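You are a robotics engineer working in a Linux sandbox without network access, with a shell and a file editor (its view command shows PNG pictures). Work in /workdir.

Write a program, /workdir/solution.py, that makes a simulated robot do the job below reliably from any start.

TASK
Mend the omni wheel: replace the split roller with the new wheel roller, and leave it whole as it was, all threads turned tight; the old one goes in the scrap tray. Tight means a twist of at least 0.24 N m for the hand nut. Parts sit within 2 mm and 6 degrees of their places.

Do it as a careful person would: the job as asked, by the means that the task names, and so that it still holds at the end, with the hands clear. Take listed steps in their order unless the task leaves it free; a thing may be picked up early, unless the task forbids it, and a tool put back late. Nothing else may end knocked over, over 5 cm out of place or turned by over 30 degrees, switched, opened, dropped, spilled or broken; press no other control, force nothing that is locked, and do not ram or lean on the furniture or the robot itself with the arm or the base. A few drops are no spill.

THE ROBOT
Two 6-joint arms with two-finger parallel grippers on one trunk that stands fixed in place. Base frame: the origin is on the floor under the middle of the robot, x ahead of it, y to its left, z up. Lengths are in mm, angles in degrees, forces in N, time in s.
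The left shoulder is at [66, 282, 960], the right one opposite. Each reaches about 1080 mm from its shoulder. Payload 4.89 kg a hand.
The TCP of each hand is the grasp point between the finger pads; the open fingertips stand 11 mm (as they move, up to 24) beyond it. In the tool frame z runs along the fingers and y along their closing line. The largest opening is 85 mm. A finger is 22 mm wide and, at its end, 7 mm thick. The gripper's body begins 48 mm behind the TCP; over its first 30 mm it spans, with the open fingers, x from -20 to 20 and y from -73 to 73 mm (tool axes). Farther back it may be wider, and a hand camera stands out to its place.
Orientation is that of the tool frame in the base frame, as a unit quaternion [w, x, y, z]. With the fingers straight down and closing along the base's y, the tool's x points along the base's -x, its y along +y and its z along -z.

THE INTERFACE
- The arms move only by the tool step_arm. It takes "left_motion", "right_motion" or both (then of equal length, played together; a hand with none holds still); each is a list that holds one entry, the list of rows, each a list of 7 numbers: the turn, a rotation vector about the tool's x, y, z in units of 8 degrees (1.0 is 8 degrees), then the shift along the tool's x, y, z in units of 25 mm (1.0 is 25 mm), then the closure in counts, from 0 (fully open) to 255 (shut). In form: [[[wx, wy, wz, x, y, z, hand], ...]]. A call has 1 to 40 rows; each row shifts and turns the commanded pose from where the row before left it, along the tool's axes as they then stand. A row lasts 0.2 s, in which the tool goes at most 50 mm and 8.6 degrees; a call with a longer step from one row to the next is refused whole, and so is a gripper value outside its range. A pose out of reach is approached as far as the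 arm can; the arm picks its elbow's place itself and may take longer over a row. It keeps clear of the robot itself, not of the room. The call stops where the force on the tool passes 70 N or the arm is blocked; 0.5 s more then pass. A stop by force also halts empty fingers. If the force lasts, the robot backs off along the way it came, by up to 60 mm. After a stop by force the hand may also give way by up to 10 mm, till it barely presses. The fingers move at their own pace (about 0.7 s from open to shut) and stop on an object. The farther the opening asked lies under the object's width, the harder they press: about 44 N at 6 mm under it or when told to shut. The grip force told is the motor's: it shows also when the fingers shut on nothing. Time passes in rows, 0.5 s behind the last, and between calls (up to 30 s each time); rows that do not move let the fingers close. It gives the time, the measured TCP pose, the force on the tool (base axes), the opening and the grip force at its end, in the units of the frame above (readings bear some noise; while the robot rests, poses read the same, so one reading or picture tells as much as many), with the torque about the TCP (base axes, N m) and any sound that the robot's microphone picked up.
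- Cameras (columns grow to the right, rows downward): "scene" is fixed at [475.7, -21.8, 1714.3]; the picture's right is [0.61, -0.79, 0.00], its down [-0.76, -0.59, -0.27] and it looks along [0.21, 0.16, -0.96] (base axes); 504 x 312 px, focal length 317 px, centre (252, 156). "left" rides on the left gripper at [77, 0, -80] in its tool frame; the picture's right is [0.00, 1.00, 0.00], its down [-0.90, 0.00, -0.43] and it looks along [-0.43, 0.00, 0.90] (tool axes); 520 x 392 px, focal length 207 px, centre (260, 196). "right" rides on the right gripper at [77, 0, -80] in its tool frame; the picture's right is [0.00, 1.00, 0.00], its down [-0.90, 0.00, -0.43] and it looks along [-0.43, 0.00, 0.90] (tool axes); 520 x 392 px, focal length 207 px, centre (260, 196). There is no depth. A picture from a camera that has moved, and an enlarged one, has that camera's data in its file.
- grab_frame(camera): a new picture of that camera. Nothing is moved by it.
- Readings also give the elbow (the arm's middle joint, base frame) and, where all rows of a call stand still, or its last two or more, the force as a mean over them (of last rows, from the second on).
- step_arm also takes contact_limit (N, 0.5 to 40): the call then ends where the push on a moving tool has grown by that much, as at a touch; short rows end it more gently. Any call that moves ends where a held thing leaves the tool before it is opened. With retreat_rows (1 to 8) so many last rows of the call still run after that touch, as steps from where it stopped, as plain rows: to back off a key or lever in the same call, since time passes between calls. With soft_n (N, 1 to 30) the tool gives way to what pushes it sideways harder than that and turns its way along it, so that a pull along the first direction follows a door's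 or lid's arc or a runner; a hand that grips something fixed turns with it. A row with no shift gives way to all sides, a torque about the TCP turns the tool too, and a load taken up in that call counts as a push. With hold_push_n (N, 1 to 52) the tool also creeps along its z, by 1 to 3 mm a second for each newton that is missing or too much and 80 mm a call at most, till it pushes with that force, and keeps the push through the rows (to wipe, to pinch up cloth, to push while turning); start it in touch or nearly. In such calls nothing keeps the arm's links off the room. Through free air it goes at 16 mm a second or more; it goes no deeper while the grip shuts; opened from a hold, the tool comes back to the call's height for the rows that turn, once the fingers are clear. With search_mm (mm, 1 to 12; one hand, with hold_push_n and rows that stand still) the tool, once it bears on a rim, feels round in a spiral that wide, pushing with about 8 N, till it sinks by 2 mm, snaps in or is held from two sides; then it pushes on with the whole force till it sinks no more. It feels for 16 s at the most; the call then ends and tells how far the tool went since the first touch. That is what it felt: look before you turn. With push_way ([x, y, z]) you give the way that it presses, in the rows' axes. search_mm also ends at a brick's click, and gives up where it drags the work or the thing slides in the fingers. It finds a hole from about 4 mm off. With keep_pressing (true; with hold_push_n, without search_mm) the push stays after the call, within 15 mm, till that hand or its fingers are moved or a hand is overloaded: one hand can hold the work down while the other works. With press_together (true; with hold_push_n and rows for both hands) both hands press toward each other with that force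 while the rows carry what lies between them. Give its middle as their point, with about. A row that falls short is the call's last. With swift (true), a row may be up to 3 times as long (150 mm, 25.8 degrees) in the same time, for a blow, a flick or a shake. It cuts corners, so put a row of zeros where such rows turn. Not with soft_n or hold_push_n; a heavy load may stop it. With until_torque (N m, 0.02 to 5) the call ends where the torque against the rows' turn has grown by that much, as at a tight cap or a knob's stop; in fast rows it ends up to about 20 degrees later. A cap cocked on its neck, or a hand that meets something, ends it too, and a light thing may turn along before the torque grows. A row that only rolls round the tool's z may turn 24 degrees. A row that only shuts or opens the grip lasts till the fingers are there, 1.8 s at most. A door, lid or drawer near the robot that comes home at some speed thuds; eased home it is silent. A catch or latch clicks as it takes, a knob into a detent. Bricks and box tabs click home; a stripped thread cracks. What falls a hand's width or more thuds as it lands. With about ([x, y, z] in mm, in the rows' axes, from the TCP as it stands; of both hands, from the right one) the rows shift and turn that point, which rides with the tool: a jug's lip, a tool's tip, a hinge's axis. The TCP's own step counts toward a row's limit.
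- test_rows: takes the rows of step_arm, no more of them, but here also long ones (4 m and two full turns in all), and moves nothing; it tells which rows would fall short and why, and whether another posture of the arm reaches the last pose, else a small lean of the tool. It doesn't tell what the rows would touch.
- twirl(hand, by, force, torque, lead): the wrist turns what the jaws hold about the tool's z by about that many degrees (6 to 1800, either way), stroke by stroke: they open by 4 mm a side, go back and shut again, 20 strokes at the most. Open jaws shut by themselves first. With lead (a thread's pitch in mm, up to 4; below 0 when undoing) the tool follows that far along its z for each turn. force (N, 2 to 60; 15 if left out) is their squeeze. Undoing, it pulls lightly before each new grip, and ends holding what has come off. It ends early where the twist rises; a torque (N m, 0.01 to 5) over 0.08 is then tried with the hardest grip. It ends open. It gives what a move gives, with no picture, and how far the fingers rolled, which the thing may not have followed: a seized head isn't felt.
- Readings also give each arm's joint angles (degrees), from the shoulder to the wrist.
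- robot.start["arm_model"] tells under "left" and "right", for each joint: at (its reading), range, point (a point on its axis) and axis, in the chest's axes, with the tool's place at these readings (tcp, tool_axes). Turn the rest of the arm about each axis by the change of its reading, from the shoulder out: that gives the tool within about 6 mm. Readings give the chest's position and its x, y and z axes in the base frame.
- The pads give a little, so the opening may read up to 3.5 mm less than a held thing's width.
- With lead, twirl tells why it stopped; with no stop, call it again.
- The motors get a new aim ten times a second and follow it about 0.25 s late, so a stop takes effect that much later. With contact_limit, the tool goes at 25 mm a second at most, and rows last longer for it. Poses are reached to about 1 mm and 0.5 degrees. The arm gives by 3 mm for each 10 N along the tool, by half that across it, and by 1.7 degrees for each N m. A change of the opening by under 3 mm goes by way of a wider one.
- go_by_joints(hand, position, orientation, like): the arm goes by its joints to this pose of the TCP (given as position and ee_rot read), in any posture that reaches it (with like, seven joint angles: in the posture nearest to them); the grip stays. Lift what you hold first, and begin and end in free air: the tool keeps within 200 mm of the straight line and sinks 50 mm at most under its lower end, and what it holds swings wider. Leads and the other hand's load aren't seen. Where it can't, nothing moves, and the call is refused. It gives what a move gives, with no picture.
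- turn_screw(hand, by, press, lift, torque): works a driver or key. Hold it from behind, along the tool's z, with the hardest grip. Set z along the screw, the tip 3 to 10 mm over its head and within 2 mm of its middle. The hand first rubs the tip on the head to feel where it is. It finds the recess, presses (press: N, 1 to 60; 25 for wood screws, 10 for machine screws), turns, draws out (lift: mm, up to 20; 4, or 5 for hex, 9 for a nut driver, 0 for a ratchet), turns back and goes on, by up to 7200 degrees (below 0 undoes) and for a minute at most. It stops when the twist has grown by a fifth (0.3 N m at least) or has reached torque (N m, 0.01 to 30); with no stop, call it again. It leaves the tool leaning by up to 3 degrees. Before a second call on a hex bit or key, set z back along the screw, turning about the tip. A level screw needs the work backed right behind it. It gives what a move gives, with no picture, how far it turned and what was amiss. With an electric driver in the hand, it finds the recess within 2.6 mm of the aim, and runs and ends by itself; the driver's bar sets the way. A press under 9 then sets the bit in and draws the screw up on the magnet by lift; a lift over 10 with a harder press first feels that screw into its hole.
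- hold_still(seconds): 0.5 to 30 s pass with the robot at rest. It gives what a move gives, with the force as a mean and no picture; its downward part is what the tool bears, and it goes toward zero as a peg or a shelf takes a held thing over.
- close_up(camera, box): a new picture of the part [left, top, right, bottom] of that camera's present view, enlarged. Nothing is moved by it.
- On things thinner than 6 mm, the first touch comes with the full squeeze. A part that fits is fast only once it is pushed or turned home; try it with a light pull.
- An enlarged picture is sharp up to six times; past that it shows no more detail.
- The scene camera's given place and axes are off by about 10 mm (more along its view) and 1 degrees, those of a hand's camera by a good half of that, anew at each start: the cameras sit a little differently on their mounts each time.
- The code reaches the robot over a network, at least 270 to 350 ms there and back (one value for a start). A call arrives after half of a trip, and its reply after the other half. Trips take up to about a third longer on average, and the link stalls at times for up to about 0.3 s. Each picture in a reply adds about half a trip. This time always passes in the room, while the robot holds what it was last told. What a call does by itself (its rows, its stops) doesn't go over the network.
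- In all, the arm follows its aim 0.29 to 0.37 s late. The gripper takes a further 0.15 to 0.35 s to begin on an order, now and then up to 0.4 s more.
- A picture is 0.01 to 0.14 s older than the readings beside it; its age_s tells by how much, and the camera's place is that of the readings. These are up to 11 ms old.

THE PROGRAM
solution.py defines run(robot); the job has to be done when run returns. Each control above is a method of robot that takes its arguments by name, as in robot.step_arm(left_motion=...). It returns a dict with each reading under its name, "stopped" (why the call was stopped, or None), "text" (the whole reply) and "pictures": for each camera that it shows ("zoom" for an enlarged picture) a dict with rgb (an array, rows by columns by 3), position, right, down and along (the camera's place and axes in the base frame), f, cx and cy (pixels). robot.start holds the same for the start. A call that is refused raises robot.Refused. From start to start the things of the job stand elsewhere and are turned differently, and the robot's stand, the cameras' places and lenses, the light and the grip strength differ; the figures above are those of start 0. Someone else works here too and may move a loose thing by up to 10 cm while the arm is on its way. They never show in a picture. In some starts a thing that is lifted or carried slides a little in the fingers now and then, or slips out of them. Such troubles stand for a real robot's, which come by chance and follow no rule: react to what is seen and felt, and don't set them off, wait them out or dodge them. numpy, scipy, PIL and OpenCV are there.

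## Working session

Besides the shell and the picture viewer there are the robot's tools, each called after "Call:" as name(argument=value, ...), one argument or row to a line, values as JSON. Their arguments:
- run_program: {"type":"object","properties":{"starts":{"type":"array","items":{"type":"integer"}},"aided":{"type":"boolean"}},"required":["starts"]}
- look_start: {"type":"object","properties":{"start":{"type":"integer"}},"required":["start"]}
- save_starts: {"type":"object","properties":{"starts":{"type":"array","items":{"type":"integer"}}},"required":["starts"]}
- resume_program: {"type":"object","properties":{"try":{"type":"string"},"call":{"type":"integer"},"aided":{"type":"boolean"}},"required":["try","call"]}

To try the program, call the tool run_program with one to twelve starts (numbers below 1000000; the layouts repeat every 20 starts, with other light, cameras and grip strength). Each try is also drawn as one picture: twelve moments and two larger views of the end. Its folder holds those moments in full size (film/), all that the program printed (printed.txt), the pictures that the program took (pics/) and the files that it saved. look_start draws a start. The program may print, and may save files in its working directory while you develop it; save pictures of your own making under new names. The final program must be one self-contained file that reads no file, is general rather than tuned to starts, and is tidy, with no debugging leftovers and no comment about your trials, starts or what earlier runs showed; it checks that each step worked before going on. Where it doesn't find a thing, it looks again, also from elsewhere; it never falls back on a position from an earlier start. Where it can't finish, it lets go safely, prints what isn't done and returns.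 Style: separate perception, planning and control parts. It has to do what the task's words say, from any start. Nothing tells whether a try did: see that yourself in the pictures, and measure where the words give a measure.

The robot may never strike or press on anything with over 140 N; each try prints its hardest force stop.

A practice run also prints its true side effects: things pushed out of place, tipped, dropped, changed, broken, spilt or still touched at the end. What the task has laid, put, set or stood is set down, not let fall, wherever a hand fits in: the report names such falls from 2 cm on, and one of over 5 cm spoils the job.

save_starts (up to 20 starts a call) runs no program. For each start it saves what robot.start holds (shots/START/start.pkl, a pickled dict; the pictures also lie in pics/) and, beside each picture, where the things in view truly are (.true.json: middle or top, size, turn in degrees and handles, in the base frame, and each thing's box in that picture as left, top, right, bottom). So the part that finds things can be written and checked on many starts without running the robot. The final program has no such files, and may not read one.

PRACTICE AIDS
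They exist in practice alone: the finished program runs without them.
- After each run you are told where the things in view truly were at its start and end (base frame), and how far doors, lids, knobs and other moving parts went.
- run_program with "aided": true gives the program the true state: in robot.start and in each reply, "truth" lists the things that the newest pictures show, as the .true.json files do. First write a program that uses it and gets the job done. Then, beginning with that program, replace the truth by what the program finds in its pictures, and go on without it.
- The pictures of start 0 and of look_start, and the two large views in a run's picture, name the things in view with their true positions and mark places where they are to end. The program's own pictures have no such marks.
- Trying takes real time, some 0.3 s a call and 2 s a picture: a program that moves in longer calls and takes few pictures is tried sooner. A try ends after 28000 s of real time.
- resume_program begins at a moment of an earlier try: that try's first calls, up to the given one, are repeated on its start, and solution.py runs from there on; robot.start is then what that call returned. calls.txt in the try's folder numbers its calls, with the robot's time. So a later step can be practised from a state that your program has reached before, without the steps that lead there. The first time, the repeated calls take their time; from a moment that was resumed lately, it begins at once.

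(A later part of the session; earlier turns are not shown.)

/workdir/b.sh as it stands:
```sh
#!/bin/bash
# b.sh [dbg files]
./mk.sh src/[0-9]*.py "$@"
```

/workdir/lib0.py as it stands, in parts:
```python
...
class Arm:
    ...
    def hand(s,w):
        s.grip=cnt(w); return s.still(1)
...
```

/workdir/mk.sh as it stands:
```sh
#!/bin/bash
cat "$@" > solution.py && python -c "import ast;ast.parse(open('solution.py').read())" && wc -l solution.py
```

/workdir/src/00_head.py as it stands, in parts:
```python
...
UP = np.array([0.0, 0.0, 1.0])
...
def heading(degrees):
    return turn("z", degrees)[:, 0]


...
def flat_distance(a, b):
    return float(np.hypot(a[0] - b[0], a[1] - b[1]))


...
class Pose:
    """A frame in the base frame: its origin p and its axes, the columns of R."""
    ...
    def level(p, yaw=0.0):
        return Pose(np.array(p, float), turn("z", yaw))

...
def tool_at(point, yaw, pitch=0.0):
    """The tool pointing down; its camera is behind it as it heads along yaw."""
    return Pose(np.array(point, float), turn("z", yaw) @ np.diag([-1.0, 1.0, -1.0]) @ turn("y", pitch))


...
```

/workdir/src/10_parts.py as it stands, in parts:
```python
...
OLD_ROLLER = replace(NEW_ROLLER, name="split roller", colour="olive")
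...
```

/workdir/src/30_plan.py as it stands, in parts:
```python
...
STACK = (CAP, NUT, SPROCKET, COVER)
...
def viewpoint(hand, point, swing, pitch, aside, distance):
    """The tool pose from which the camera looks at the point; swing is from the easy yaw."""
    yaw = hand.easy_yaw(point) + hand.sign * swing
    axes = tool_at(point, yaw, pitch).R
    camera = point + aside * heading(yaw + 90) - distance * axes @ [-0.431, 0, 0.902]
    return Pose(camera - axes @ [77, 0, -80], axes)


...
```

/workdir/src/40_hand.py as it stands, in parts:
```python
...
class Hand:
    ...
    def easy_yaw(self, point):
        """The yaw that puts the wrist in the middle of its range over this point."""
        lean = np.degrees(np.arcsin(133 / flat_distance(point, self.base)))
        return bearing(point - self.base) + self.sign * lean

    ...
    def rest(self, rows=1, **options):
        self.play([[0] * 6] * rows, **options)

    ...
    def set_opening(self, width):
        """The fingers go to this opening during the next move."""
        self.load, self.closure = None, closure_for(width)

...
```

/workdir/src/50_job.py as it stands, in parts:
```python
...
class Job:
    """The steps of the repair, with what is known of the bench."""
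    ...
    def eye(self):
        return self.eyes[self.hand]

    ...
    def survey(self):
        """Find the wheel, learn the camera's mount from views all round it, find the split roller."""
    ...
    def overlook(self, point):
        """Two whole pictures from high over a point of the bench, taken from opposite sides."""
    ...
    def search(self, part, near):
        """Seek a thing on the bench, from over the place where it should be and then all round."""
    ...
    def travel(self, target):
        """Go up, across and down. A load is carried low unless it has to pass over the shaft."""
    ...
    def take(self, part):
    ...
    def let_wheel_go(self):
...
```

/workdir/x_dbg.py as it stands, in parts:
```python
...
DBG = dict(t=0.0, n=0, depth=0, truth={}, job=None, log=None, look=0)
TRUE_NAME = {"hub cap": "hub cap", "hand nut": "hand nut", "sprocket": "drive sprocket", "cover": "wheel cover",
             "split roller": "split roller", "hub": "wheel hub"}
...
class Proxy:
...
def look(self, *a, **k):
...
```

Call:
run_program(
  starts=[60,62,70,71,72,73,75,77,78,79,80,81],
  aided=true,
)

```text
start 60: the program ran to its end; ended at 811 s after 345 calls; force stops 0; side effects: none; picture: runs/022_start60/film.png
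truly, at the start (base frame, mm): wheel roller middle [775.0, -17.0, 764.0], turned 0.0 degrees; wheel roller middle [819.0, 1.0, 764.0], turned 45.0 degrees; wheel roller middle [837.0, 45.0, 764.0], turned 90.0 degrees; wheel roller middle [819.0, 89.0, 764.0], turned 135.0 degrees; wheel roller middle [775.0, 107.0, 764.0], turned 180.0 degrees; wheel roller middle [731.0, 89.0, 764.0], turned -135.0 degrees; wheel roller middle [713.0, 45.0, 764.0], turned -90.0 degrees; wheel roller middle [629.0, 93.0, 757.0], turned -107.0 degrees; wheel cover middle [775.0, 45.0, 776.0], turned -90.0 degrees; drive sprocket middle [775.0, 45.0, 793.0], turned -90.0 degrees; hand nut middle [775.0, 45.0, 808.0], turned -90.0 degrees; hub cap middle [775.0, 45.0, 824.0], turned -90.0 degrees; split roller middle [731.0, 1.0, 764.0], turned -45.0 degrees; omni scrap top [688.0, -124.0, 744.0], turned 63.0 degrees; roller cradle middle [630.0, 93.0, 749.0], turned -107.0 degrees; folded t-shirt middle [778.0, 384.0, 771.0], turned -89.0 degrees
truly, at the end (base frame, mm): wheel roller middle [773.0, -18.0, 764.0], turned -2.0 degrees; wheel roller middle [817.0, -1.0, 764.0], turned 43.0 degrees; wheel roller middle [837.0, 43.0, 764.0], turned 88.0 degrees; wheel roller middle [820.0, 87.0, 764.0], turned 133.0 degrees; wheel roller middle [777.0, 106.0, 764.0], turned 178.0 degrees; wheel roller middle [732.0, 90.0, 764.0], turned -137.0 degrees; wheel roller middle [713.0, 47.0, 764.0], turned -92.0 degrees; wheel roller middle [730.0, 2.0, 764.0], turned -47.0 degrees; wheel cover middle [775.0, 45.0, 776.0], turned -92.0 degrees; drive sprocket middle [775.0, 45.0, 793.0], turned -92.0 degrees; hand nut middle [775.0, 45.0, 808.0], turned -23.0 degrees; hub cap middle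 [775.0, 45.0, 824.0], turned 1.0 degrees; split roller middle [678.0, -118.0, 755.0], turned -33.0 degrees; omni scrap top [688.0, -123.0, 744.0], turned 63.0 degrees
done: find the wheel, the new roller and the tray
done: take off the hub cap
done: take off the hand nut
done: take off the sprocket
done: take off the cover
done: put the split roller in the scrap tray
done: fit the new roller
done: put back the cover
done: put back the sprocket
done: screw the hand nut tight
done: push on the hub cap
done: check the wheel and the tray
sim time 811.3 calls 345 looks 57

start 62: the program ran to its end; ended at 807 s after 340 calls; force stops 0; side effects: none; picture: runs/022_start62/film.png
truly, at the start (base frame, mm): wheel roller middle [536.0, 6.0, 764.0], turned -45.0 degrees; wheel roller middle [580.0, -13.0, 764.0], turned 0.0 degrees; wheel roller middle [624.0, 6.0, 764.0], turned 45.0 degrees; wheel roller middle [642.0, 49.0, 764.0], turned 90.0 degrees; wheel roller middle [624.0, 93.0, 764.0], turned 135.0 degrees; wheel roller middle [580.0, 111.0, 764.0], turned 180.0 degrees; wheel roller middle [536.0, 93.0, 764.0], turned -135.0 degrees; wheel roller middle [622.0, 220.0, 757.0], turned -170.0 degrees; wheel cover middle [580.0, 49.0, 776.0], turned -135.0 degrees; drive sprocket middle [580.0, 49.0, 793.0], turned -135.0 degrees; hand nut middle [580.0, 49.0, 808.0], turned -135.0 degrees; hub cap middle [580.0, 49.0, 824.0], turned -135.0 degrees; split roller middle [518.0, 49.0, 764.0], turned -90.0 degrees; omni scrap top [491.0, -120.0, 744.0], turned -149.0 degrees; folded t-shirt middle [821.0, 287.0, 771.0], turned -134.0 degrees; folded t-shirt middle [822.0, 292.0, 750.0], turned -136.0 degrees
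truly, at the end (base frame, mm): wheel roller middle [535.0, 7.0, 764.0], turned -47.0 degrees; wheel roller middle [578.0, -12.0, 764.0], turned -1.0 degrees; wheel roller middle [623.0, 5.0, 764.0], turned 44.0 degrees; wheel roller middle [642.0, 48.0, 764.0], turned 88.0 degrees; wheel roller middle [625.0, 92.0, 764.0], turned 133.0 degrees; wheel roller middle [581.0, 112.0, 764.0], turned 178.0 degrees; wheel roller middle [537.0, 95.0, 764.0], turned -137.0 degrees; wheel roller middle [518.0, 51.0, 764.0], turned 88.0 degrees; wheel cover middle [580.0, 49.0, 776.0], turned -137.0 degrees; drive sprocket middle [580.0, 49.0, 793.0], turned -137.0 degrees; hand nut middle [580.0, 49.0, 808.0], turned -90.0 degrees; hub cap middle [580.0, 49.0, 824.0], turned -46.0 degrees; split roller middle [488.0, -114.0, 755.0], turned -54.0 degrees; omni scrap top [491.0, -121.0, 744.0], turned -149.0 degrees; roller cradle middle [622.0, 220.0, 749.0], turned -170.0 degrees
done: find the wheel, the new roller and the tray
done: take off the hub cap
done: take off the hand nut
done: take off the sprocket
done: take off the cover
done: put the split roller in the scrap tray
done: fit the new roller
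done: put back the cover
done: put back the sprocket
done: screw the hand nut tight
done: push on the hub cap
done: check the wheel and the tray
sim time 807.1 calls 340 looks 57

start 70: the program ran to its end; ended at 778 s after 332 calls; force stops 0; side effects: none; picture: runs/022_start70/film.png
truly, at the start (base frame, mm): wheel roller middle [501.0, 41.0, 764.0], turned -45.0 degrees; wheel roller middle [544.0, 23.0, 764.0], turned 0.0 degrees; wheel roller middle [588.0, 41.0, 764.0], turned 45.0 degrees; wheel roller middle [606.0, 85.0, 764.0], turned 90.0 degrees; wheel roller middle [588.0, 129.0, 764.0], turned 135.0 degrees; wheel roller middle [544.0, 147.0, 764.0], turned 180.0 degrees; wheel roller middle [501.0, 129.0, 764.0], turned -135.0 degrees; wheel roller middle [638.0, 165.0, 757.0], turned -118.0 degrees; wheel cover middle [544.0, 85.0, 776.0], turned -135.0 degrees; drive sprocket middle [544.0, 85.0, 793.0], turned -135.0 degrees; hand nut middle [544.0, 85.0, 808.0], turned -135.0 degrees; hub cap middle [544.0, 85.0, 824.0], turned -135.0 degrees; split roller middle [482.0, 85.0, 764.0], turned -90.0 degrees; omni scrap top [395.0, -2.0, 744.0], turned 148.0 degrees; wheel leaflet middle [753.0, -155.0, 873.0], turned -121.0 degrees; folded t-shirt middle [786.0, 323.0, 771.0], turned -134.0 degrees
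truly, at the end (base frame, mm): wheel roller middle [499.0, 42.0, 764.0], turned -47.0 degrees; wheel roller middle [543.0, 23.0, 764.0], turned -2.0 degrees; wheel roller middle [587.0, 39.0, 764.0], turned 43.0 degrees; wheel roller middle [606.0, 83.0, 764.0], turned 88.0 degrees; wheel roller middle [589.0, 127.0, 764.0], turned 133.0 degrees; wheel roller middle [546.0, 147.0, 764.0], turned 178.0 degrees; wheel roller middle [502.0, 130.0, 764.0], turned -137.0 degrees; wheel roller middle [483.0, 87.0, 764.0], turned 88.0 degrees; wheel cover middle [544.0, 85.0, 776.0], turned -137.0 degrees; drive sprocket middle [544.0, 85.0, 793.0], turned -137.0 degrees; hand nut middle [544.0, 85.0, 808.0], turned -59.0 degrees; hub cap middle [544.0, 85.0, 824.0], turned -48.0 degrees; split roller middle [387.0, 4.0, 755.0], turned -126.0 degrees; omni scrap top [395.0, -2.0, 744.0], turned 148.0 degrees
done: find the wheel, the new roller and the tray
done: take off the hub cap
done: take off the hand nut
done: take off the sprocket
done: take off the cover
done: put the split roller in the scrap tray
done: fit the new roller
done: put back the cover
done: put back the sprocket
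done: screw the hand nut tight
done: push on the hub cap
done: check the wheel and the tray
sim time 777.6 calls 332 looks 58

start 71: the program ran to its end; ended at 786 s after 338 calls; force stops 0; side effects: none; picture: runs/022_start71/film.png
truly, at the start (base frame, mm): wheel roller middle [607.0, 6.0, 764.0], turned -45.0 degrees; wheel roller middle [651.0, -13.0, 764.0], turned 0.0 degrees; wheel roller middle [694.0, 6.0, 764.0], turned 45.0 degrees; wheel roller middle [713.0, 49.0, 764.0], turned 90.0 degrees; wheel roller middle [694.0, 93.0, 764.0], turned 135.0 degrees; wheel roller middle [651.0, 111.0, 764.0], turned 180.0 degrees; wheel roller middle [607.0, 93.0, 764.0], turned -135.0 degrees; wheel roller middle [604.0, 162.0, 757.0], turned -150.0 degrees; wheel cover middle [651.0, 49.0, 776.0], turned -135.0 degrees; drive sprocket middle [651.0, 49.0, 793.0], turned -135.0 degrees; hand nut middle [651.0, 49.0, 808.0], turned -135.0 degrees; hub cap middle [651.0, 49.0, 824.0], turned -135.0 degrees; split roller middle [589.0, 49.0, 764.0], turned -90.0 degrees; omni scrap top [538.0, -61.0, 744.0], turned -118.0 degrees; scrap tray middle [538.0, -61.0, 753.0], turned -118.0 degrees; folded t-shirt middle [892.0, 287.0, 771.0], turned -134.0 degrees
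truly, at the end (base frame, mm): wheel roller middle [606.0, 7.0, 764.0], turned -47.0 degrees; wheel roller middle [649.0, -12.0, 764.0], turned -2.0 degrees; wheel roller middle [693.0, 5.0, 764.0], turned 43.0 degrees; wheel roller middle [712.0, 48.0, 764.0], turned 88.0 degrees; wheel roller middle [696.0, 92.0, 764.0], turned 133.0 degrees; wheel roller middle [653.0, 112.0, 764.0], turned 178.0 degrees; wheel roller middle [608.0, 95.0, 764.0], turned -137.0 degrees; wheel roller middle [589.0, 52.0, 764.0], turned 88.0 degrees; wheel cover middle [650.0, 49.0, 776.0], turned -137.0 degrees; drive sprocket middle [650.0, 50.0, 793.0], turned -137.0 degrees; hand nut middle [651.0, 49.0, 808.0], turned -60.0 degrees; hub cap middle [651.0, 49.0, 824.0], turned -48.0 degrees; split roller middle [531.0, -57.0, 755.0], turned -30.0 degrees; omni scrap top [538.0, -61.0, 744.0], turned -118.0 degrees
done: find the wheel, the new roller and the tray
done: take off the hub cap
done: take off the hand nut
done: take off the sprocket
done: take off the cover
done: put the split roller in the scrap tray
done: fit the new roller
done: put back the cover
done: put back the sprocket
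done: screw the hand nut tight
done: push on the hub cap
done: check the wheel and the tray
sim time 785.9 calls 338 looks 57

start 72: the program ran to its end; ended at 815 s after 347 calls; force stops 0; side effects: none; picture: runs/022_start72/film.png
truly, at the start (base frame, mm): wheel roller middle [536.0, 76.0, 764.0], turned -45.0 degrees; wheel roller middle [580.0, 58.0, 764.0], turned 0.0 degrees; wheel roller middle [624.0, 76.0, 764.0], turned 45.0 degrees; wheel roller middle [642.0, 120.0, 764.0], turned 90.0 degrees; wheel roller middle [624.0, 164.0, 764.0], turned 135.0 degrees; wheel roller middle [580.0, 182.0, 764.0], turned 180.0 degrees; wheel roller middle [536.0, 164.0, 764.0], turned -135.0 degrees; wheel roller middle [645.0, 227.0, 757.0], turned -142.0 degrees; wheel cover middle [580.0, 120.0, 776.0], turned -135.0 degrees; drive sprocket middle [580.0, 120.0, 793.0], turned -135.0 degrees; hand nut middle [580.0, 120.0, 808.0], turned -135.0 degrees; hub cap middle [580.0, 120.0, 824.0], turned -135.0 degrees; split roller middle [518.0, 120.0, 764.0], turned -90.0 degrees; omni scrap top [467.0, -34.0, 744.0], turned -145.0 degrees; roller cradle middle [646.0, 226.0, 749.0], turned -142.0 degrees; wheel hub middle [580.0, 120.0, 789.0], turned -135.0 degrees
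truly, at the end (base frame, mm): wheel roller middle [534.0, 77.0, 764.0], turned -47.0 degrees; wheel roller middle [578.0, 58.0, 764.0], turned -2.0 degrees; wheel roller middle [622.0, 75.0, 764.0], turned 43.0 degrees; wheel roller middle [642.0, 119.0, 764.0], turned 88.0 degrees; wheel roller middle [625.0, 163.0, 764.0], turned 133.0 degrees; wheel roller middle [582.0, 182.0, 764.0], turned 178.0 degrees; wheel roller middle [537.0, 165.0, 764.0], turned -136.0 degrees; wheel roller middle [518.0, 122.0, 764.0], turned 88.0 degrees; wheel cover middle [580.0, 120.0, 776.0], turned -137.0 degrees; drive sprocket middle [580.0, 120.0, 793.0], turned -137.0 degrees; hand nut middle [580.0, 120.0, 808.0], turned -56.0 degrees; hub cap middle [580.0, 120.0, 824.0], turned -43.0 degrees; split roller middle [462.0, -30.0, 755.0], turned -54.0 degrees; omni scrap top [466.0, -35.0, 744.0], turned -145.0 degrees
done: find the wheel, the new roller and the tray
done: take off the hub cap
done: take off the hand nut
done: take off the sprocket
done: take off the cover
done: put the split roller in the scrap tray
done: fit the new roller
done: put back the cover
done: put back the sprocket
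done: screw the hand nut tight
done: push on the hub cap
done: check the wheel and the tray
sim time 814.5 calls 347 looks 59

start 73: the program ran to its end; ended at 816 s after 340 calls; force stops 0; side effects: none; picture: runs/022_start73/film.png
truly, at the start (base frame, mm): wheel roller middle [483.0, -325.0, 764.0], turned -90.0 degrees; wheel roller middle [501.0, -369.0, 764.0], turned -45.0 degrees; wheel roller middle [545.0, -387.0, 764.0], turned 0.0 degrees; wheel roller middle [589.0, -369.0, 764.0], turned 45.0 degrees; wheel roller middle [607.0, -325.0, 764.0], turned 90.0 degrees; wheel roller middle [589.0, -281.0, 764.0], turned 135.0 degrees; wheel roller middle [545.0, -263.0, 764.0], turned -180.0 degrees; wheel roller middle [711.0, -401.0, 757.0], turned -143.0 degrees; wheel cover middle [545.0, -325.0, 776.0], turned -180.0 degrees; drive sprocket middle [545.0, -325.0, 793.0], turned -180.0 degrees; hand nut middle [545.0, -325.0, 808.0], turned -180.0 degrees; hub cap middle [545.0, -325.0, 824.0], turned -180.0 degrees; split roller middle [501.0, -281.0, 764.0], turned -135.0 degrees; omni scrap top [384.0, -285.0, 744.0], turned 150.0 degrees; wheel leaflet middle [502.0, -671.0, 873.0], turned 178.0 degrees; wheel hub middle [545.0, -325.0, 789.0], turned -180.0 degrees
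truly, at the end (base frame, mm): wheel roller middle [483.0, -323.0, 764.0], turned -92.0 degrees; wheel roller middle [500.0, -368.0, 764.0], turned -47.0 degrees; wheel roller middle [544.0, -387.0, 764.0], turned -2.0 degrees; wheel roller middle [588.0, -370.0, 764.0], turned 44.0 degrees; wheel roller middle [607.0, -327.0, 764.0], turned 89.0 degrees; wheel roller middle [590.0, -282.0, 764.0], turned 134.0 degrees; wheel roller middle [547.0, -263.0, 764.0], turned 178.0 degrees; wheel roller middle [503.0, -280.0, 764.0], turned -137.0 degrees; wheel cover middle [545.0, -325.0, 776.0], turned 178.0 degrees; drive sprocket middle [545.0, -325.0, 793.0], turned 178.0 degrees; hand nut middle [545.0, -325.0, 808.0], turned -104.0 degrees; hub cap middle [545.0, -325.0, 824.0], turned 63.0 degrees; split roller middle [380.0, -284.0, 755.0], turned -123.0 degrees; omni scrap top [384.0, -284.0, 744.0], turned 150.0 degrees; wheel hub middle [545.0, -325.0, 789.0], turned 178.0 degrees; scrap tray middle [384.0, -284.0, 753.0], turned 150.0 degrees
done: find the wheel, the new roller and the tray
done: take off the hub cap
done: take off the hand nut
done: take off the sprocket
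done: take off the cover
done: put the split roller in the scrap tray
done: fit the new roller
done: put back the cover
done: put back the sprocket
done: screw the hand nut tight
done: push on the hub cap
done: check the wheel and the tray
sim time 816.0 calls 340 looks 57

start 75: the program ran to its end; ended at 786 s after 337 calls; force stops 0; side effects: none; picture: runs/022_start75/film.png
truly, at the start (base frame, mm): wheel roller middle [571.0, 41.0, 764.0], turned -45.0 degrees; wheel roller middle [615.0, 23.0, 764.0], turned 0.0 degrees; wheel roller middle [659.0, 41.0, 764.0], turned 45.0 degrees; wheel roller middle [677.0, 85.0, 764.0], turned 90.0 degrees; wheel roller middle [659.0, 129.0, 764.0], turned 135.0 degrees; wheel roller middle [615.0, 147.0, 764.0], turned 180.0 degrees; wheel roller middle [571.0, 129.0, 764.0], turned -135.0 degrees; wheel roller middle [549.0, 193.0, 757.0], turned -148.0 degrees; wheel cover middle [615.0, 85.0, 776.0], turned -135.0 degrees; drive sprocket middle [615.0, 85.0, 793.0], turned -135.0 degrees; hand nut middle [615.0, 85.0, 808.0], turned -135.0 degrees; hub cap middle [615.0, 85.0, 824.0], turned -135.0 degrees; split roller middle [553.0, 85.0, 764.0], turned -90.0 degrees; omni scrap top [528.0, -64.0, 744.0], turned -154.0 degrees; roller cradle middle [549.0, 193.0, 749.0], turned -148.0 degrees; wheel hub middle [615.0, 85.0, 789.0], turned -135.0 degrees
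truly, at the end (base frame, mm): wheel roller middle [570.0, 42.0, 764.0], turned -47.0 degrees; wheel roller middle [613.0, 23.0, 764.0], turned -2.0 degrees; wheel roller middle [658.0, 40.0, 764.0], turned 43.0 degrees; wheel roller middle [677.0, 83.0, 764.0], turned 88.0 degrees; wheel roller middle [660.0, 127.0, 764.0], turned 133.0 degrees; wheel roller middle [617.0, 147.0, 764.0], turned 178.0 degrees; wheel roller middle [573.0, 130.0, 764.0], turned -137.0 degrees; wheel roller middle [553.0, 87.0, 764.0], turned 88.0 degrees; wheel cover middle [615.0, 85.0, 776.0], turned -137.0 degrees; drive sprocket middle [615.0, 85.0, 793.0], turned -137.0 degrees; hand nut middle [615.0, 85.0, 808.0], turned -56.0 degrees; hub cap middle [615.0, 85.0, 824.0], turned -42.0 degrees; split roller middle [527.0, -62.0, 755.0], turned -66.0 degrees; omni scrap top [527.0, -64.0, 744.0], turned -154.0 degrees; roller cradle middle [549.0, 193.0, 749.0], turned -148.0 degrees
done: find the wheel, the new roller and the tray
done: take off the hub cap
done: take off the hand nut
done: take off the sprocket
done: take off the cover
done: put the split roller in the scrap tray
done: fit the new roller
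done: put back the cover
done: put back the sprocket
done: screw the hand nut tight
done: push on the hub cap
done: check the wheel and the tray
sim time 785.8 calls 337 looks 57

start 77: the program ran to its end; ended at 803 s after 348 calls; force stops 0; side effects: none; picture: runs/022_start77/film.png
truly, at the start (base frame, mm): wheel roller middle [536.0, 6.0, 764.0], turned -45.0 degrees; wheel roller middle [580.0, -13.0, 764.0], turned 0.0 degrees; wheel roller middle [624.0, 6.0, 764.0], turned 45.0 degrees; wheel roller middle [642.0, 49.0, 764.0], turned 90.0 degrees; wheel roller middle [624.0, 93.0, 764.0], turned 135.0 degrees; wheel roller middle [580.0, 111.0, 764.0], turned 180.0 degrees; wheel roller middle [536.0, 93.0, 764.0], turned -135.0 degrees; wheel roller middle [750.0, 116.0, 757.0], turned -107.0 degrees; wheel cover middle [580.0, 49.0, 776.0], turned -135.0 degrees; drive sprocket middle [580.0, 49.0, 793.0], turned -135.0 degrees; hand nut middle [580.0, 49.0, 808.0], turned -135.0 degrees; hub cap middle [580.0, 49.0, 824.0], turned -135.0 degrees; split roller middle [518.0, 49.0, 764.0], turned -90.0 degrees; omni scrap top [506.0, -100.0, 744.0], turned -103.0 degrees; wheel leaflet middle [830.0, -168.0, 873.0], turned -129.0 degrees; scrap tray middle [506.0, -100.0, 753.0], turned -103.0 degrees
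truly, at the end (base frame, mm): wheel roller middle [535.0, 7.0, 764.0], turned -46.0 degrees; wheel roller middle [579.0, -13.0, 764.0], turned -2.0 degrees; wheel roller middle [623.0, 5.0, 764.0], turned 44.0 degrees; wheel roller middle [642.0, 48.0, 764.0], turned 89.0 degrees; wheel roller middle [625.0, 92.0, 764.0], turned 134.0 degrees; wheel roller middle [581.0, 112.0, 764.0], turned 179.0 degrees; wheel roller middle [537.0, 94.0, 764.0], turned -136.0 degrees; wheel roller middle [518.0, 51.0, 764.0], turned 88.0 degrees; wheel cover middle [580.0, 49.0, 776.0], turned -136.0 degrees; drive sprocket middle [580.0, 50.0, 793.0], turned -136.0 degrees; hand nut middle [580.0, 49.0, 808.0], turned -61.0 degrees; hub cap middle [580.0, 49.0, 824.0], turned -37.0 degrees; split roller middle [498.0, -99.0, 755.0], turned -18.0 degrees; omni scrap top [506.0, -100.0, 744.0], turned -103.0 degrees
done: find the wheel, the new roller and the tray
done: take off the hub cap
done: take off the hand nut
done: take off the sprocket
done: take off the cover
done: put the split roller in the scrap tray
done: fit the new roller
done: put back the cover
done: put back the sprocket
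done: screw the hand nut tight
done: push on the hub cap
done: check the wheel and the tray
sim time 803.2 calls 348 looks 58

start 78: the program ran to its end; ended at 803 s after 343 calls; force stops 0; side effects: none; picture: runs/022_start78/film.png
truly, at the start (base frame, mm): wheel roller middle [642.0, -30.0, 764.0], turned -45.0 degrees; wheel roller middle [686.0, -48.0, 764.0], turned 0.0 degrees; wheel roller middle [730.0, -30.0, 764.0], turned 45.0 degrees; wheel roller middle [748.0, 14.0, 764.0], turned 90.0 degrees; wheel roller middle [730.0, 58.0, 764.0], turned 135.0 degrees; wheel roller middle [686.0, 76.0, 764.0], turned 180.0 degrees; wheel roller middle [642.0, 58.0, 764.0], turned -135.0 degrees; wheel roller middle [729.0, 191.0, 757.0], turned -134.0 degrees; wheel cover middle [686.0, 14.0, 776.0], turned -135.0 degrees; drive sprocket middle [686.0, 14.0, 793.0], turned -135.0 degrees; hand nut middle [686.0, 14.0, 808.0], turned -135.0 degrees; hub cap middle [686.0, 14.0, 824.0], turned -135.0 degrees; split roller middle [624.0, 14.0, 764.0], turned -90.0 degrees; omni scrap top [626.0, -137.0, 744.0], turned -33.0 degrees; scrap tray middle [626.0, -137.0, 753.0], turned -33.0 degrees; roller cradle middle [729.0, 190.0, 749.0], turned -134.0 degrees
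truly, at the end (base frame, mm): wheel roller middle [641.0, -29.0, 764.0], turned -47.0 degrees; wheel roller middle [684.0, -48.0, 764.0], turned -2.0 degrees; wheel roller middle [729.0, -31.0, 764.0], turned 43.0 degrees; wheel roller middle [748.0, 12.0, 764.0], turned 89.0 degrees; wheel roller middle [731.0, 57.0, 764.0], turned 134.0 degrees; wheel roller middle [687.0, 76.0, 764.0], turned 178.0 degrees; wheel roller middle [643.0, 59.0, 764.0], turned -137.0 degrees; wheel roller middle [624.0, 16.0, 764.0], turned 88.0 degrees; wheel cover middle [686.0, 14.0, 776.0], turned -136.0 degrees; drive sprocket middle [686.0, 14.0, 793.0], turned -137.0 degrees; hand nut middle [686.0, 14.0, 808.0], turned -62.0 degrees; hub cap middle [686.0, 14.0, 824.0], turned -45.0 degrees; split roller middle [615.0, -130.0, 755.0], turned 54.0 degrees; omni scrap top [625.0, -136.0, 744.0], turned -33.0 degrees
done: find the wheel, the new roller and the tray
done: take off the hub cap
done: take off the hand nut
done: take off the sprocket
done: take off the cover
done: put the split roller in the scrap tray
done: fit the new roller
done: put back the cover
done: put back the sprocket
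done: screw the hand nut tight
done: push on the hub cap
done: check the wheel and the tray
sim time 802.5 calls 343 looks 57

start 79: the program ran to its end; ended at 822 s after 339 calls; force stops 0; side effects: none; picture: runs/022_start79/film.png
truly, at the start (base frame, mm): wheel roller middle [501.0, 41.0, 764.0], turned -45.0 degrees; wheel roller middle [544.0, 23.0, 764.0], turned 0.0 degrees; wheel roller middle [588.0, 41.0, 764.0], turned 45.0 degrees; wheel roller middle [606.0, 85.0, 764.0], turned 90.0 degrees; wheel roller middle [588.0, 129.0, 764.0], turned 135.0 degrees; wheel roller middle [544.0, 147.0, 764.0], turned 180.0 degrees; wheel roller middle [501.0, 129.0, 764.0], turned -135.0 degrees; wheel roller middle [728.0, 144.0, 757.0], turned -145.0 degrees; wheel cover middle [544.0, 85.0, 776.0], turned -135.0 degrees; drive sprocket middle [544.0, 85.0, 793.0], turned -135.0 degrees; hand nut middle [544.0, 85.0, 808.0], turned -135.0 degrees; hub cap middle [544.0, 85.0, 824.0], turned -135.0 degrees; split roller middle [482.0, 85.0, 764.0], turned -90.0 degrees; omni scrap top [439.0, -29.0, 744.0], turned -116.0 degrees; wheel leaflet middle [852.0, -146.0, 873.0], turned -130.0 degrees; scrap tray middle [439.0, -29.0, 753.0], turned -116.0 degrees
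truly, at the end (base frame, mm): wheel roller middle [499.0, 42.0, 764.0], turned -47.0 degrees; wheel roller middle [543.0, 23.0, 764.0], turned -2.0 degrees; wheel roller middle [587.0, 39.0, 764.0], turned 44.0 degrees; wheel roller middle [606.0, 83.0, 764.0], turned 88.0 degrees; wheel roller middle [590.0, 127.0, 764.0], turned 133.0 degrees; wheel roller middle [547.0, 147.0, 764.0], turned 178.0 degrees; wheel roller middle [502.0, 130.0, 764.0], turned -137.0 degrees; wheel roller middle [483.0, 87.0, 764.0], turned 88.0 degrees; wheel cover middle [544.0, 85.0, 776.0], turned -137.0 degrees; drive sprocket middle [544.0, 85.0, 793.0], turned -137.0 degrees; hand nut middle [544.0, 85.0, 808.0], turned -59.0 degrees; hub cap middle [544.0, 85.0, 824.0], turned -43.0 degrees; split roller middle [433.0, -24.0, 755.0], turned -30.0 degrees; omni scrap top [439.0, -28.0, 744.0], turned -116.0 degrees
done: find the wheel, the new roller and the tray
done: take off the hub cap
done: take off the hand nut
done: take off the sprocket
done: take off the cover
done: put the split roller in the scrap tray
done: fit the new roller
done: put back the cover
done: put back the sprocket
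done: screw the hand nut tight
done: push on the hub cap
done: check the wheel and the tray
sim time 821.6 calls 339 looks 57

start 80: the program ran to its end; ended at 794 s after 330 calls; force stops 0; side effects: none; picture: runs/022_start80/film.png
truly, at the start (base frame, mm): wheel roller middle [775.0, -17.0, 764.0], turned 0.0 degrees; wheel roller middle [819.0, 1.0, 764.0], turned 45.0 degrees; wheel roller middle [837.0, 45.0, 764.0], turned 90.0 degrees; wheel roller middle [819.0, 89.0, 764.0], turned 135.0 degrees; wheel roller middle [775.0, 107.0, 764.0], turned 180.0 degrees; wheel roller middle [731.0, 89.0, 764.0], turned -135.0 degrees; wheel roller middle [713.0, 45.0, 764.0], turned -90.0 degrees; wheel roller middle [629.0, 93.0, 757.0], turned -107.0 degrees; wheel cover middle [775.0, 45.0, 776.0], turned -90.0 degrees; drive sprocket middle [775.0, 45.0, 793.0], turned -90.0 degrees; hand nut middle [775.0, 45.0, 808.0], turned -90.0 degrees; hub cap middle [775.0, 45.0, 824.0], turned -90.0 degrees; split roller middle [731.0, 1.0, 764.0], turned -45.0 degrees; omni scrap top [688.0, -124.0, 744.0], turned 63.0 degrees; scrap tray middle [688.0, -124.0, 753.0], turned 63.0 degrees; folded t-shirt middle [778.0, 384.0, 771.0], turned -89.0 degrees
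truly, at the end (base frame, mm): wheel roller middle [773.0, -17.0, 764.0], turned -2.0 degrees; wheel roller middle [817.0, 0.0, 764.0], turned 43.0 degrees; wheel roller middle [837.0, 43.0, 764.0], turned 88.0 degrees; wheel roller middle [820.0, 87.0, 764.0], turned 133.0 degrees; wheel roller middle [777.0, 107.0, 764.0], turned 178.0 degrees; wheel roller middle [732.0, 90.0, 764.0], turned -137.0 degrees; wheel roller middle [713.0, 47.0, 764.0], turned -92.0 degrees; wheel roller middle [730.0, 2.0, 764.0], turned -46.0 degrees; wheel cover middle [775.0, 45.0, 776.0], turned -92.0 degrees; drive sprocket middle [775.0, 45.0, 793.0], turned -92.0 degrees; hand nut middle [775.0, 45.0, 808.0], turned -25.0 degrees; hub cap middle [775.0, 45.0, 824.0], turned 6.0 degrees; split roller middle [680.0, -119.0, 755.0], turned -33.0 degrees; omni scrap top [687.0, -124.0, 744.0], turned 63.0 degrees
done: find the wheel, the new roller and the tray
done: take off the hub cap
done: take off the hand nut
done: take off the sprocket
done: take off the cover
done: put the split roller in the scrap tray
done: fit the new roller
done: put back the cover
done: put back the sprocket
done: screw the hand nut tight
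done: push on the hub cap
done: check the wheel and the tray
sim time 793.8 calls 330 looks 57

start 81: the program ran to its end; ended at 788 s after 336 calls; force stops 0; side effects: none; picture: runs/022_start81/film.png
truly, at the start (base frame, mm): wheel roller middle [642.0, -30.0, 764.0], turned -45.0 degrees; wheel roller middle [686.0, -48.0, 764.0], turned 0.0 degrees; wheel roller middle [730.0, -30.0, 764.0], turned 45.0 degrees; wheel roller middle [748.0, 14.0, 764.0], turned 90.0 degrees; wheel roller middle [730.0, 58.0, 764.0], turned 135.0 degrees; wheel roller middle [686.0, 76.0, 764.0], turned 180.0 degrees; wheel roller middle [642.0, 58.0, 764.0], turned -135.0 degrees; wheel roller middle [827.0, 3.0, 757.0], turned -120.0 degrees; wheel cover middle [686.0, 14.0, 776.0], turned -135.0 degrees; drive sprocket middle [686.0, 14.0, 793.0], turned -135.0 degrees; hand nut middle [686.0, 14.0, 808.0], turned -135.0 degrees; hub cap middle [686.0, 14.0, 824.0], turned -135.0 degrees; split roller middle [624.0, 14.0, 764.0], turned -90.0 degrees; omni scrap top [595.0, -122.0, 744.0], turned -169.0 degrees; scrap tray middle [595.0, -122.0, 753.0], turned -169.0 degrees; wheel leaflet middle [866.0, -207.0, 873.0], turned -144.0 degrees
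truly, at the end (base frame, mm): wheel roller middle [641.0, -29.0, 764.0], turned -47.0 degrees; wheel roller middle [684.0, -48.0, 764.0], turned -2.0 degrees; wheel roller middle [729.0, -31.0, 764.0], turned 43.0 degrees; wheel roller middle [748.0, 12.0, 764.0], turned 88.0 degrees; wheel roller middle [731.0, 57.0, 764.0], turned 133.0 degrees; wheel roller middle [688.0, 76.0, 764.0], turned 178.0 degrees; wheel roller middle [643.0, 59.0, 764.0], turned -136.0 degrees; wheel roller middle [624.0, 16.0, 764.0], turned 88.0 degrees; wheel cover middle [686.0, 14.0, 776.0], turned -137.0 degrees; drive sprocket middle [686.0, 14.0, 793.0], turned -137.0 degrees; hand nut middle [686.0, 14.0, 808.0], turned -60.0 degrees; hub cap middle [686.0, 14.0, 824.0], turned -51.0 degrees; split roller middle [593.0, -121.0, 755.0], turned -78.0 degrees; omni scrap top [595.0, -122.0, 744.0], turned -169.0 degrees
done: find the wheel, the new roller and the tray
done: take off the hub cap
done: take off the hand nut
done: take off the sprocket
done: take off the cover
done: put the split roller in the scrap tray
done: fit the new roller
done: put back the cover
done: put back the sprocket
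done: screw the hand nut tight
done: push on the hub cap
done: check the wheel and the tray
sim time 787.4 calls 336 looks 57
```

```bash
cd /workdir; mkdir -p good_022 && cp -r src good_022/; python ev.py 022; for d in runs/022_start*; do python - $d <<'E'
import sys,re
L=open(sys.argv[1]+'/log.txt').read().split('\n')
hd=[l for l in L if 'keep_pressing' in l][0]
i=[k for k,l in enumerate(L) if '> tighten' in l][-1]
tz=[]
for l in L[i:]:
    if '< tighten' in l: break
    m=re.search(r'Tz=(\S+)',l)
    if m: tz.append(m[1])
cap=[l for l in L if 'heard: pop' in l]
print(sys.argv[1][9:],re.search(r'F=.*',hd)[0],'| pop',re.search(r"hold_push_n': (\d+)",cap[0])[1] if cap else None,'| twist',' '.join(tz[-9:]))
E
done
```

```text
start60 T=0.39 206:short new roller 3.99
start62 T=0.45 
start70 T=0.46 166:SLID wheel cover [-0.3  0.  25.9] t0 | 166:seen cover d[ 0.4 -0.3 -2.6] t0.0 | 168:SLID wheel cover [ 0.4  0.  26.1] t0
start71 T=0.54 216:SLID wheel cover [ 0.6 -0.1 25.1] t0
start72 T=0.51 204:short new roller 10.5 | 212:short new roller 7.1
start73 T=0.54 197:seen new roller d[ 0.2  0.3 -2.2] t0.4 | 216:short cover 1.49
start75 T=0.48 
start77 T=0.45 
start78 T=0.57 168:SLID wheel cover [-1.2  0.3 21.8] t0
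start79 T=0.47 
start80 T=0.42 
start81 T=0.43 58:short hub cap -1.45
start60 F=[-1.3 -0.6 15.3] Tz=0.02 w=63.9 | pop 14 | twist 0.08 0.09 0.39 0.39
start62 F=[-1.2  0.2 13.5] Tz=-0.02 w=63.7 | pop 14 | twist 0.04 0.09 0.33 0.44 0.45
start70 F=[-1.2  0.1 14.4] Tz=-0.03 w=64.0 | pop 14 | twist 0.02 0.07 0.31 0.39 0.46
start71 F=[-4.8 -2.8 14. ] Tz=0.09 w=71.3 | pop 14 | twist 0.05 0.12 0.34 0.34 0.42 0.54
start72 F=[-0.2  0.4 14.2] Tz=-0.07 w=63.9 | pop 14 | twist 0.08 0.07 0.35 0.44 0.51
start73 F=[-4.3  3.7 16.5] Tz=0.1 w=61.5 | pop 14 | twist 0.05 0.1 0.32 0.36 0.47 0.54
start75 F=[-1.9 -0.7 13.3] Tz=0.0 w=64.1 | pop 14 | twist 0.03 0.09 0.32 0.41 0.48
start77 F=[ 0.2  2.4 14.8] Tz=-0.04 w=63.6 | pop 14 | twist 0.02 0.09 0.33 0.42 0.45
start78 F=[-2.   0.5 15.9] Tz=0.02 w=63.8 | pop 14 | twist -0.01 0.07 0.3 0.35 0.53 0.57
start79 F=[-0.7 -0.5 13.4] Tz=0.01 w=64.1 | pop 14 | twist 0.05 0.06 0.35 0.42 0.47
start80 F=[-1.5 -1.3 14.4] Tz=-0.04 w=63.9 | pop 14 | twist 0.06 0.06 0.39 0.38 0.42
start81 F=[ 1.   0.1 15.7] Tz=0.01 w=64.0 | pop 14 | twist 0.0 0.04 0.3 0.43 0.4
```

View /workdir/runs/022_start81/film.png

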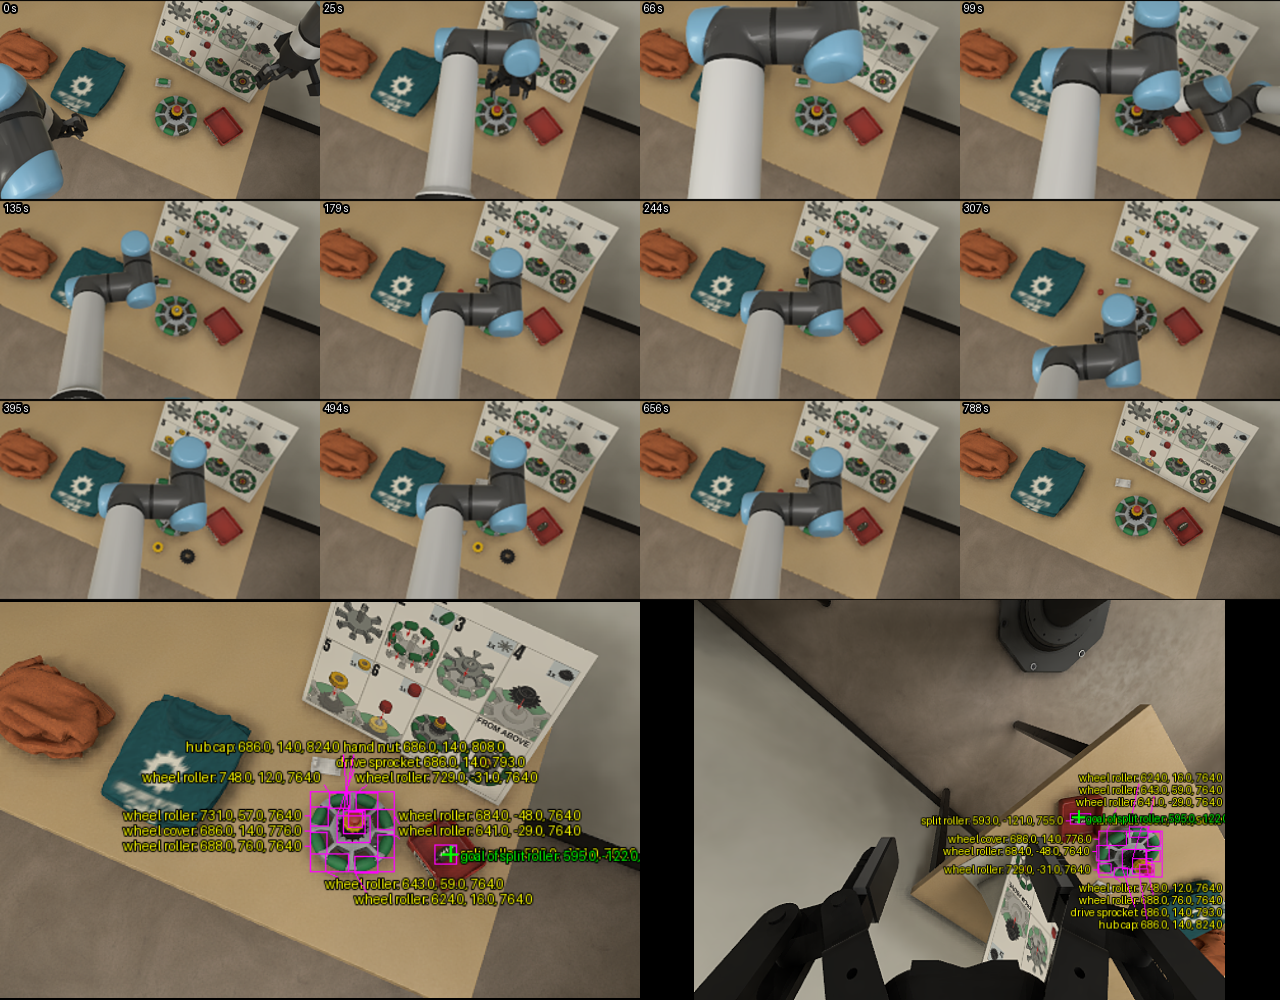

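```bash
cd /workdir && for s in 71 73; do n=$(grep -m1 keep_pressing runs/022_start$s/log.txt | awk '{print $1}'); python lg.py 022_start$s $((n-4)) $((n+12)) 2 | grep " \. r\|pop" | cut -c1-170; done; python lg.py 022_start72 196 222 1 | cut -c1-165 | grep -v "match_part\|bring\|@ view [0-9]* \[.* 75 "
```

```text
38 92.5 . r23 g67 p=[648. 40.3 809.3] y67.3 F=[ 0.5 0.5 -0.5] Tz=0.02 w=63.0
39 93.9 . r2 g67 {push1} p=[647.8 43.7 802.4] y67.3 F=[-0.5 -0.6 0.5] Tz=-0.02 w=63.0
40 96.8 . r10 g67 {push4} p=[647.6 43.8 794.5] y67.4 F=[-0.7 0.4 3.8] Tz=-0.03 w=63.0
41 99.5 . r6 g67 {push15, 'keep_pressing': True} p=[647.6 43.6 793. ] y67.8 F=[-4.8 -2.8 14. ] Tz=0.09 w=71.3
46 109.3 . l7 g255 {push14} p=[650.7 49.4 877.5] y-112.7 F=[ 0.1 -0.3 0.3] Tz=0.0 w=21.9 heard: pop
48 112.9 . r4 g67 {push1} p=[646.7 43. 794.6] y67.4 F=[ 0.1 0.4 -0.3] Tz=-0.01 w=66.0 STOP stopped in row 4 (right hand): the held thing left the tool; the commanded pose
49 114.4 . r1 g31 p=[646.7 43. 794.6] y67.2 F=[-0.1 0.9 0.2] Tz=0.0 w=75.3
50 120.5 . r26 g31 p=[ 421.2 -400.2 1095.6] y0.1 F=[ 0.3 -0.1 -0.5] Tz=0.03 w=75.3
37 90.6 . r17 g148 p=[ 545.9 -325.2 1002.8] y-247.3 F=[-0.4 -0.2 0.8] Tz=0.02 w=36.3
42 106.2 . r5 g148 p=[ 543.4 -327.5 883.2] y-247.3 F=[0.1 0. 0.2] Tz=-0.01 w=36.3
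43 108.8 . r8 g148 {'contact_limit': 5} p=[ 545.8 -322.2 846.1] y-247.3 F=[-1. 0.1 0.2] Tz=-0.02 w=36.3
44 110.0 . r1 g148 {push1} p=[ 545.9 -325.1 842. ] y-247.8 F=[-0.2 0.3 -1.3] Tz=0.01 w=36.3
45 111.2 . r1 g148 {push1} p=[ 545.1 -324.5 842.6] y-247.3 F=[-1. 0.3 -0.3] Tz=0.01 w=36.3
46 112.8 . r1 g255 p=[ 545. -324.2 843. ] y-247.3 F=[1.3 0.8 0.3] Tz=-0.01 w=21.7
47 115.3 . r7 g255 {push14} p=[ 544.8 -324.6 872.7] y-247.3 F=[-0.5 -0.1 0.9] Tz=-0.01 w=21.7 heard: pop
48 116.9 . r3 g255 p=[ 545. -324.6 892.6] y-247.3 F=[-0.2 0.6 0. ] Tz=0.02 w=21.7
52 132.2 . r22 g255 p=[ 612.2 -211.9 789.5] y7.7 F=[0.6 0. 0.1] Tz=-0.01 w=21.7
199 471.0 . l1 g255 p=[645.6 227. 778.9] y38.2 F=[ 0. 0.4 -0.6] Tz=-0.01 w=21.3
200 473.6 . l8 g255 {push6} p=[645.5 226.5 796.8] y38.2 F=[ 0.6 -0.9 -0.2] Tz=0.01 w=21.3
200 473.6 > fit_roller new roller
201 479.7 . l26 g255 p=[516.8 118.7 812.7] y-87.9 F=[-0.7 0. -0.8] Tz=0.01 w=21.3
202 479.7 @ view 39 [517.15 119.46 790.8 ] 33.29 HELD wheel roller intool [ 0.2 0.2 21.7] y92.0 t15
202 479.7 < measure_held view39 new roller <[517.15 119.46 790.8 ] y92.1 t0.2> => <[516.75 118.79 790.8 ] y92.1 t0.2>
204 488.4 . l32 g255 {push2.5} p=[518. 117.4 796.4] y-87.9 F=[-0.2 0.9 2.7] Tz=-0.03 w=21.3
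204 488.4 < lower => 10.50
205 490.4 . l5 g255 {push6} p=[517.8 117.3 808.1] y-87.9 F=[ 0. 0.4 -0.4] Tz=0.0 w=21.3
206 492.5 . l6 g255 {push6} p=[517.9 117.6 820.9] y-87.9 F=[-0.7 -0.3 -0.4] Tz=0.0 w=21.3
207 494.0 . l3 g255 p=[517.8 116.3 813.8] y-88.4 F=[0.8 0.2 0.1] Tz=0.0 w=21.3
208 494.0 @ view 41 [517.56 116.33 791.9 ] 33.29 HELD wheel roller intool [ 0.7 -0.6 21.8] y92.0 t15
208 494.0 < measure_held view41 new roller <[517.56 116.33 791.9 ] y91.6 t0.3> => <[517.54 116.06 791.9 ] y91.6 t0.3>
210 503.1 . l33 g255 {push2.5} p=[517.9 116.8 796.7] y-87.9 F=[ 0.2 0.7 -0.4] Tz=0.0 w=21.3
211 507.2 . l16 g255 {push2.5} p=[518. 117.3 794.5] y-87.9 F=[ 0.6 1.1 -0.1] Tz=0.02 w=21.3
212 511.0 . l14 g255 {push2.5} p=[517.9 117. 793. ] y-87.7 F=[0.1 3.9 2.3] Tz=0.04 w=21.3
212 511.0 < lower => 7.10
213 512.9 . l5 g255 {push3.5} p=[517.6 117.4 788.9] y-87.9 F=[-0.4 0.2 0.3] Tz=-0.03 w=21.3
214 514.8 . l5 g255 {push3.5} p=[517.9 117.5 786.3] y-87.9 F=[ 1. 0.5 -1.3] Tz=0.01 w=21.3
214 514.8 > confirm new roller
215 516.6 . l4 g255 {push1} p=[517.8 117.3 786. ] y-87.9 F=[ 0.4 -0.5 1.2] Tz=0.01 w=21.3
216 518.1 . l1 g169 p=[517.8 117.4 785. ] y-87.9 F=[-0.7 1.1 1.2] Tz=0.0 w=29.0
216 518.1 > find_in_wheel new roller
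217 522.9 . l19 g169 p=[576.1 118.4 878.4] y2.3 F=[ 0.4 -0.2 -0.6] Tz=-0.01 w=29.0
218 522.9 @ view 43 [579.65 119.71 772. ] 88 TRUE wheel hub [580.0, 120.0, 789.0] y-133.0 t0
218 522.9 < measure_part view43 new roller <[517.56 117.88 764. ] y-87.9 t0.0> 10 => <[517.4 117.25 764. ] y-87.7 t0.0>
218 522.9 < find_in_wheel => <[517.4 117.25 764. ] y-87.7 t0.0>
218 522.9 > shift cover fit_on_square
218 522.9 > locate cover
219 527.1 . l11 g100 p=[744.4 132.3 814. ] y-12.7 F=[0.1 0.8 1. ] Tz=0.02 w=52.1
220 527.1 @ view 44 [743.24 132.46 739.99] 98.65 TRUE wheel cover [744.0, 132.0, 749.0] y-128.0 t0
220 527.1 < measure_part view44 cover <[743.24 132.46 739.99] y-173.0 t0.0> 22 => <[743.47 132.45 739.99] y-172.9 t0.0>
221 529.5 . l3 g100 p=[743. 132.7 814.9] y-12.7 F=[ 1.3 0.1 -0.2] Tz=0.01 w=52.1
222 532.2 . l9 g100 {'contact_limit': 5} p=[744.6 131.3 774.6] y-12.2 F=[ 0.1 -0.2 -0.5] Tz=0.02 w=52.1
```

```bash
cd /workdir && cat > x_drop.py <<'E'

# ---- practice only: let parts fall over the wheel and record how they lie
import json
def _true(name):
    t=[t for t in DBG['truth'] if t['name']==TRUE_NAME[name]]
    return t[0] if t else None
def run(robot):
    robot=Proxy(robot); job=Job(robot); rec=[]
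    rng=np.random.default_rng(int(abs(robot.start['left_position'][0]*10+robot.start['left_ft_force'][0]*1000+robot.start['right_ft_force'][1]*7000)))
    try:
        job.survey()
        for part in (*STACK,OLD_ROLLER):
            try: job.take(part)
            except Mishap as m: print(part.name,m); job.let_wheel_go(); break
            r=rng.uniform(18,92); a=rng.uniform(0,360)
            job.travel(tool_at(job.hub.p+r*heading(a)+108*UP,job.hand.easy_yaw(job.hub.p)))
            job.hand.set_opening(part.opening); job.hand.rest(6); job.held=None
            ns=[]; t=None
            for v in job.overlook(job.hub.p): ns.append(v.n); t=_true(part.name) or t
            for swing in (120,0,-120):
                job.travel(viewpoint(job.hand,job.hub.p+15*UP,swing,0,0,240)); ns.append(job.eye.look(job.hub.p+5*UP,125).n); t=_true(part.name) or t
            if t:
                c=np.array(t['centre'])
                for swing in (-120,0,120):
                    job.travel(viewpoint(job.hand,c,swing,0,0,205)); ns.append(job.eye.look(c,part.radius+25).n); t=_true(part.name) or t
                print(f"{part.name} r{r:.0f} -> r{flat_distance(t['centre'],job.hub.p):.0f} z{t['centre'][2]-767:.0f} t{t['tilt']}")
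            else: print(part.name,'not in view')
            rec.append(dict(part=part.name,views=ns,true=t,hub=[*job.hub.p,job.hub.yaw])); json.dump(rec,open('drops.json','w'))
            job.where[part]=Pose.level(t['centre'] if t else [0,0,0])
            if t and flat_distance(t['centre'],job.hub.p)<8: break
    except Exception: print(traceback.format_exc()[-200:])
E
./b.sh x_dbg.py x_drop.py
```

```text
1477 solution.py
```

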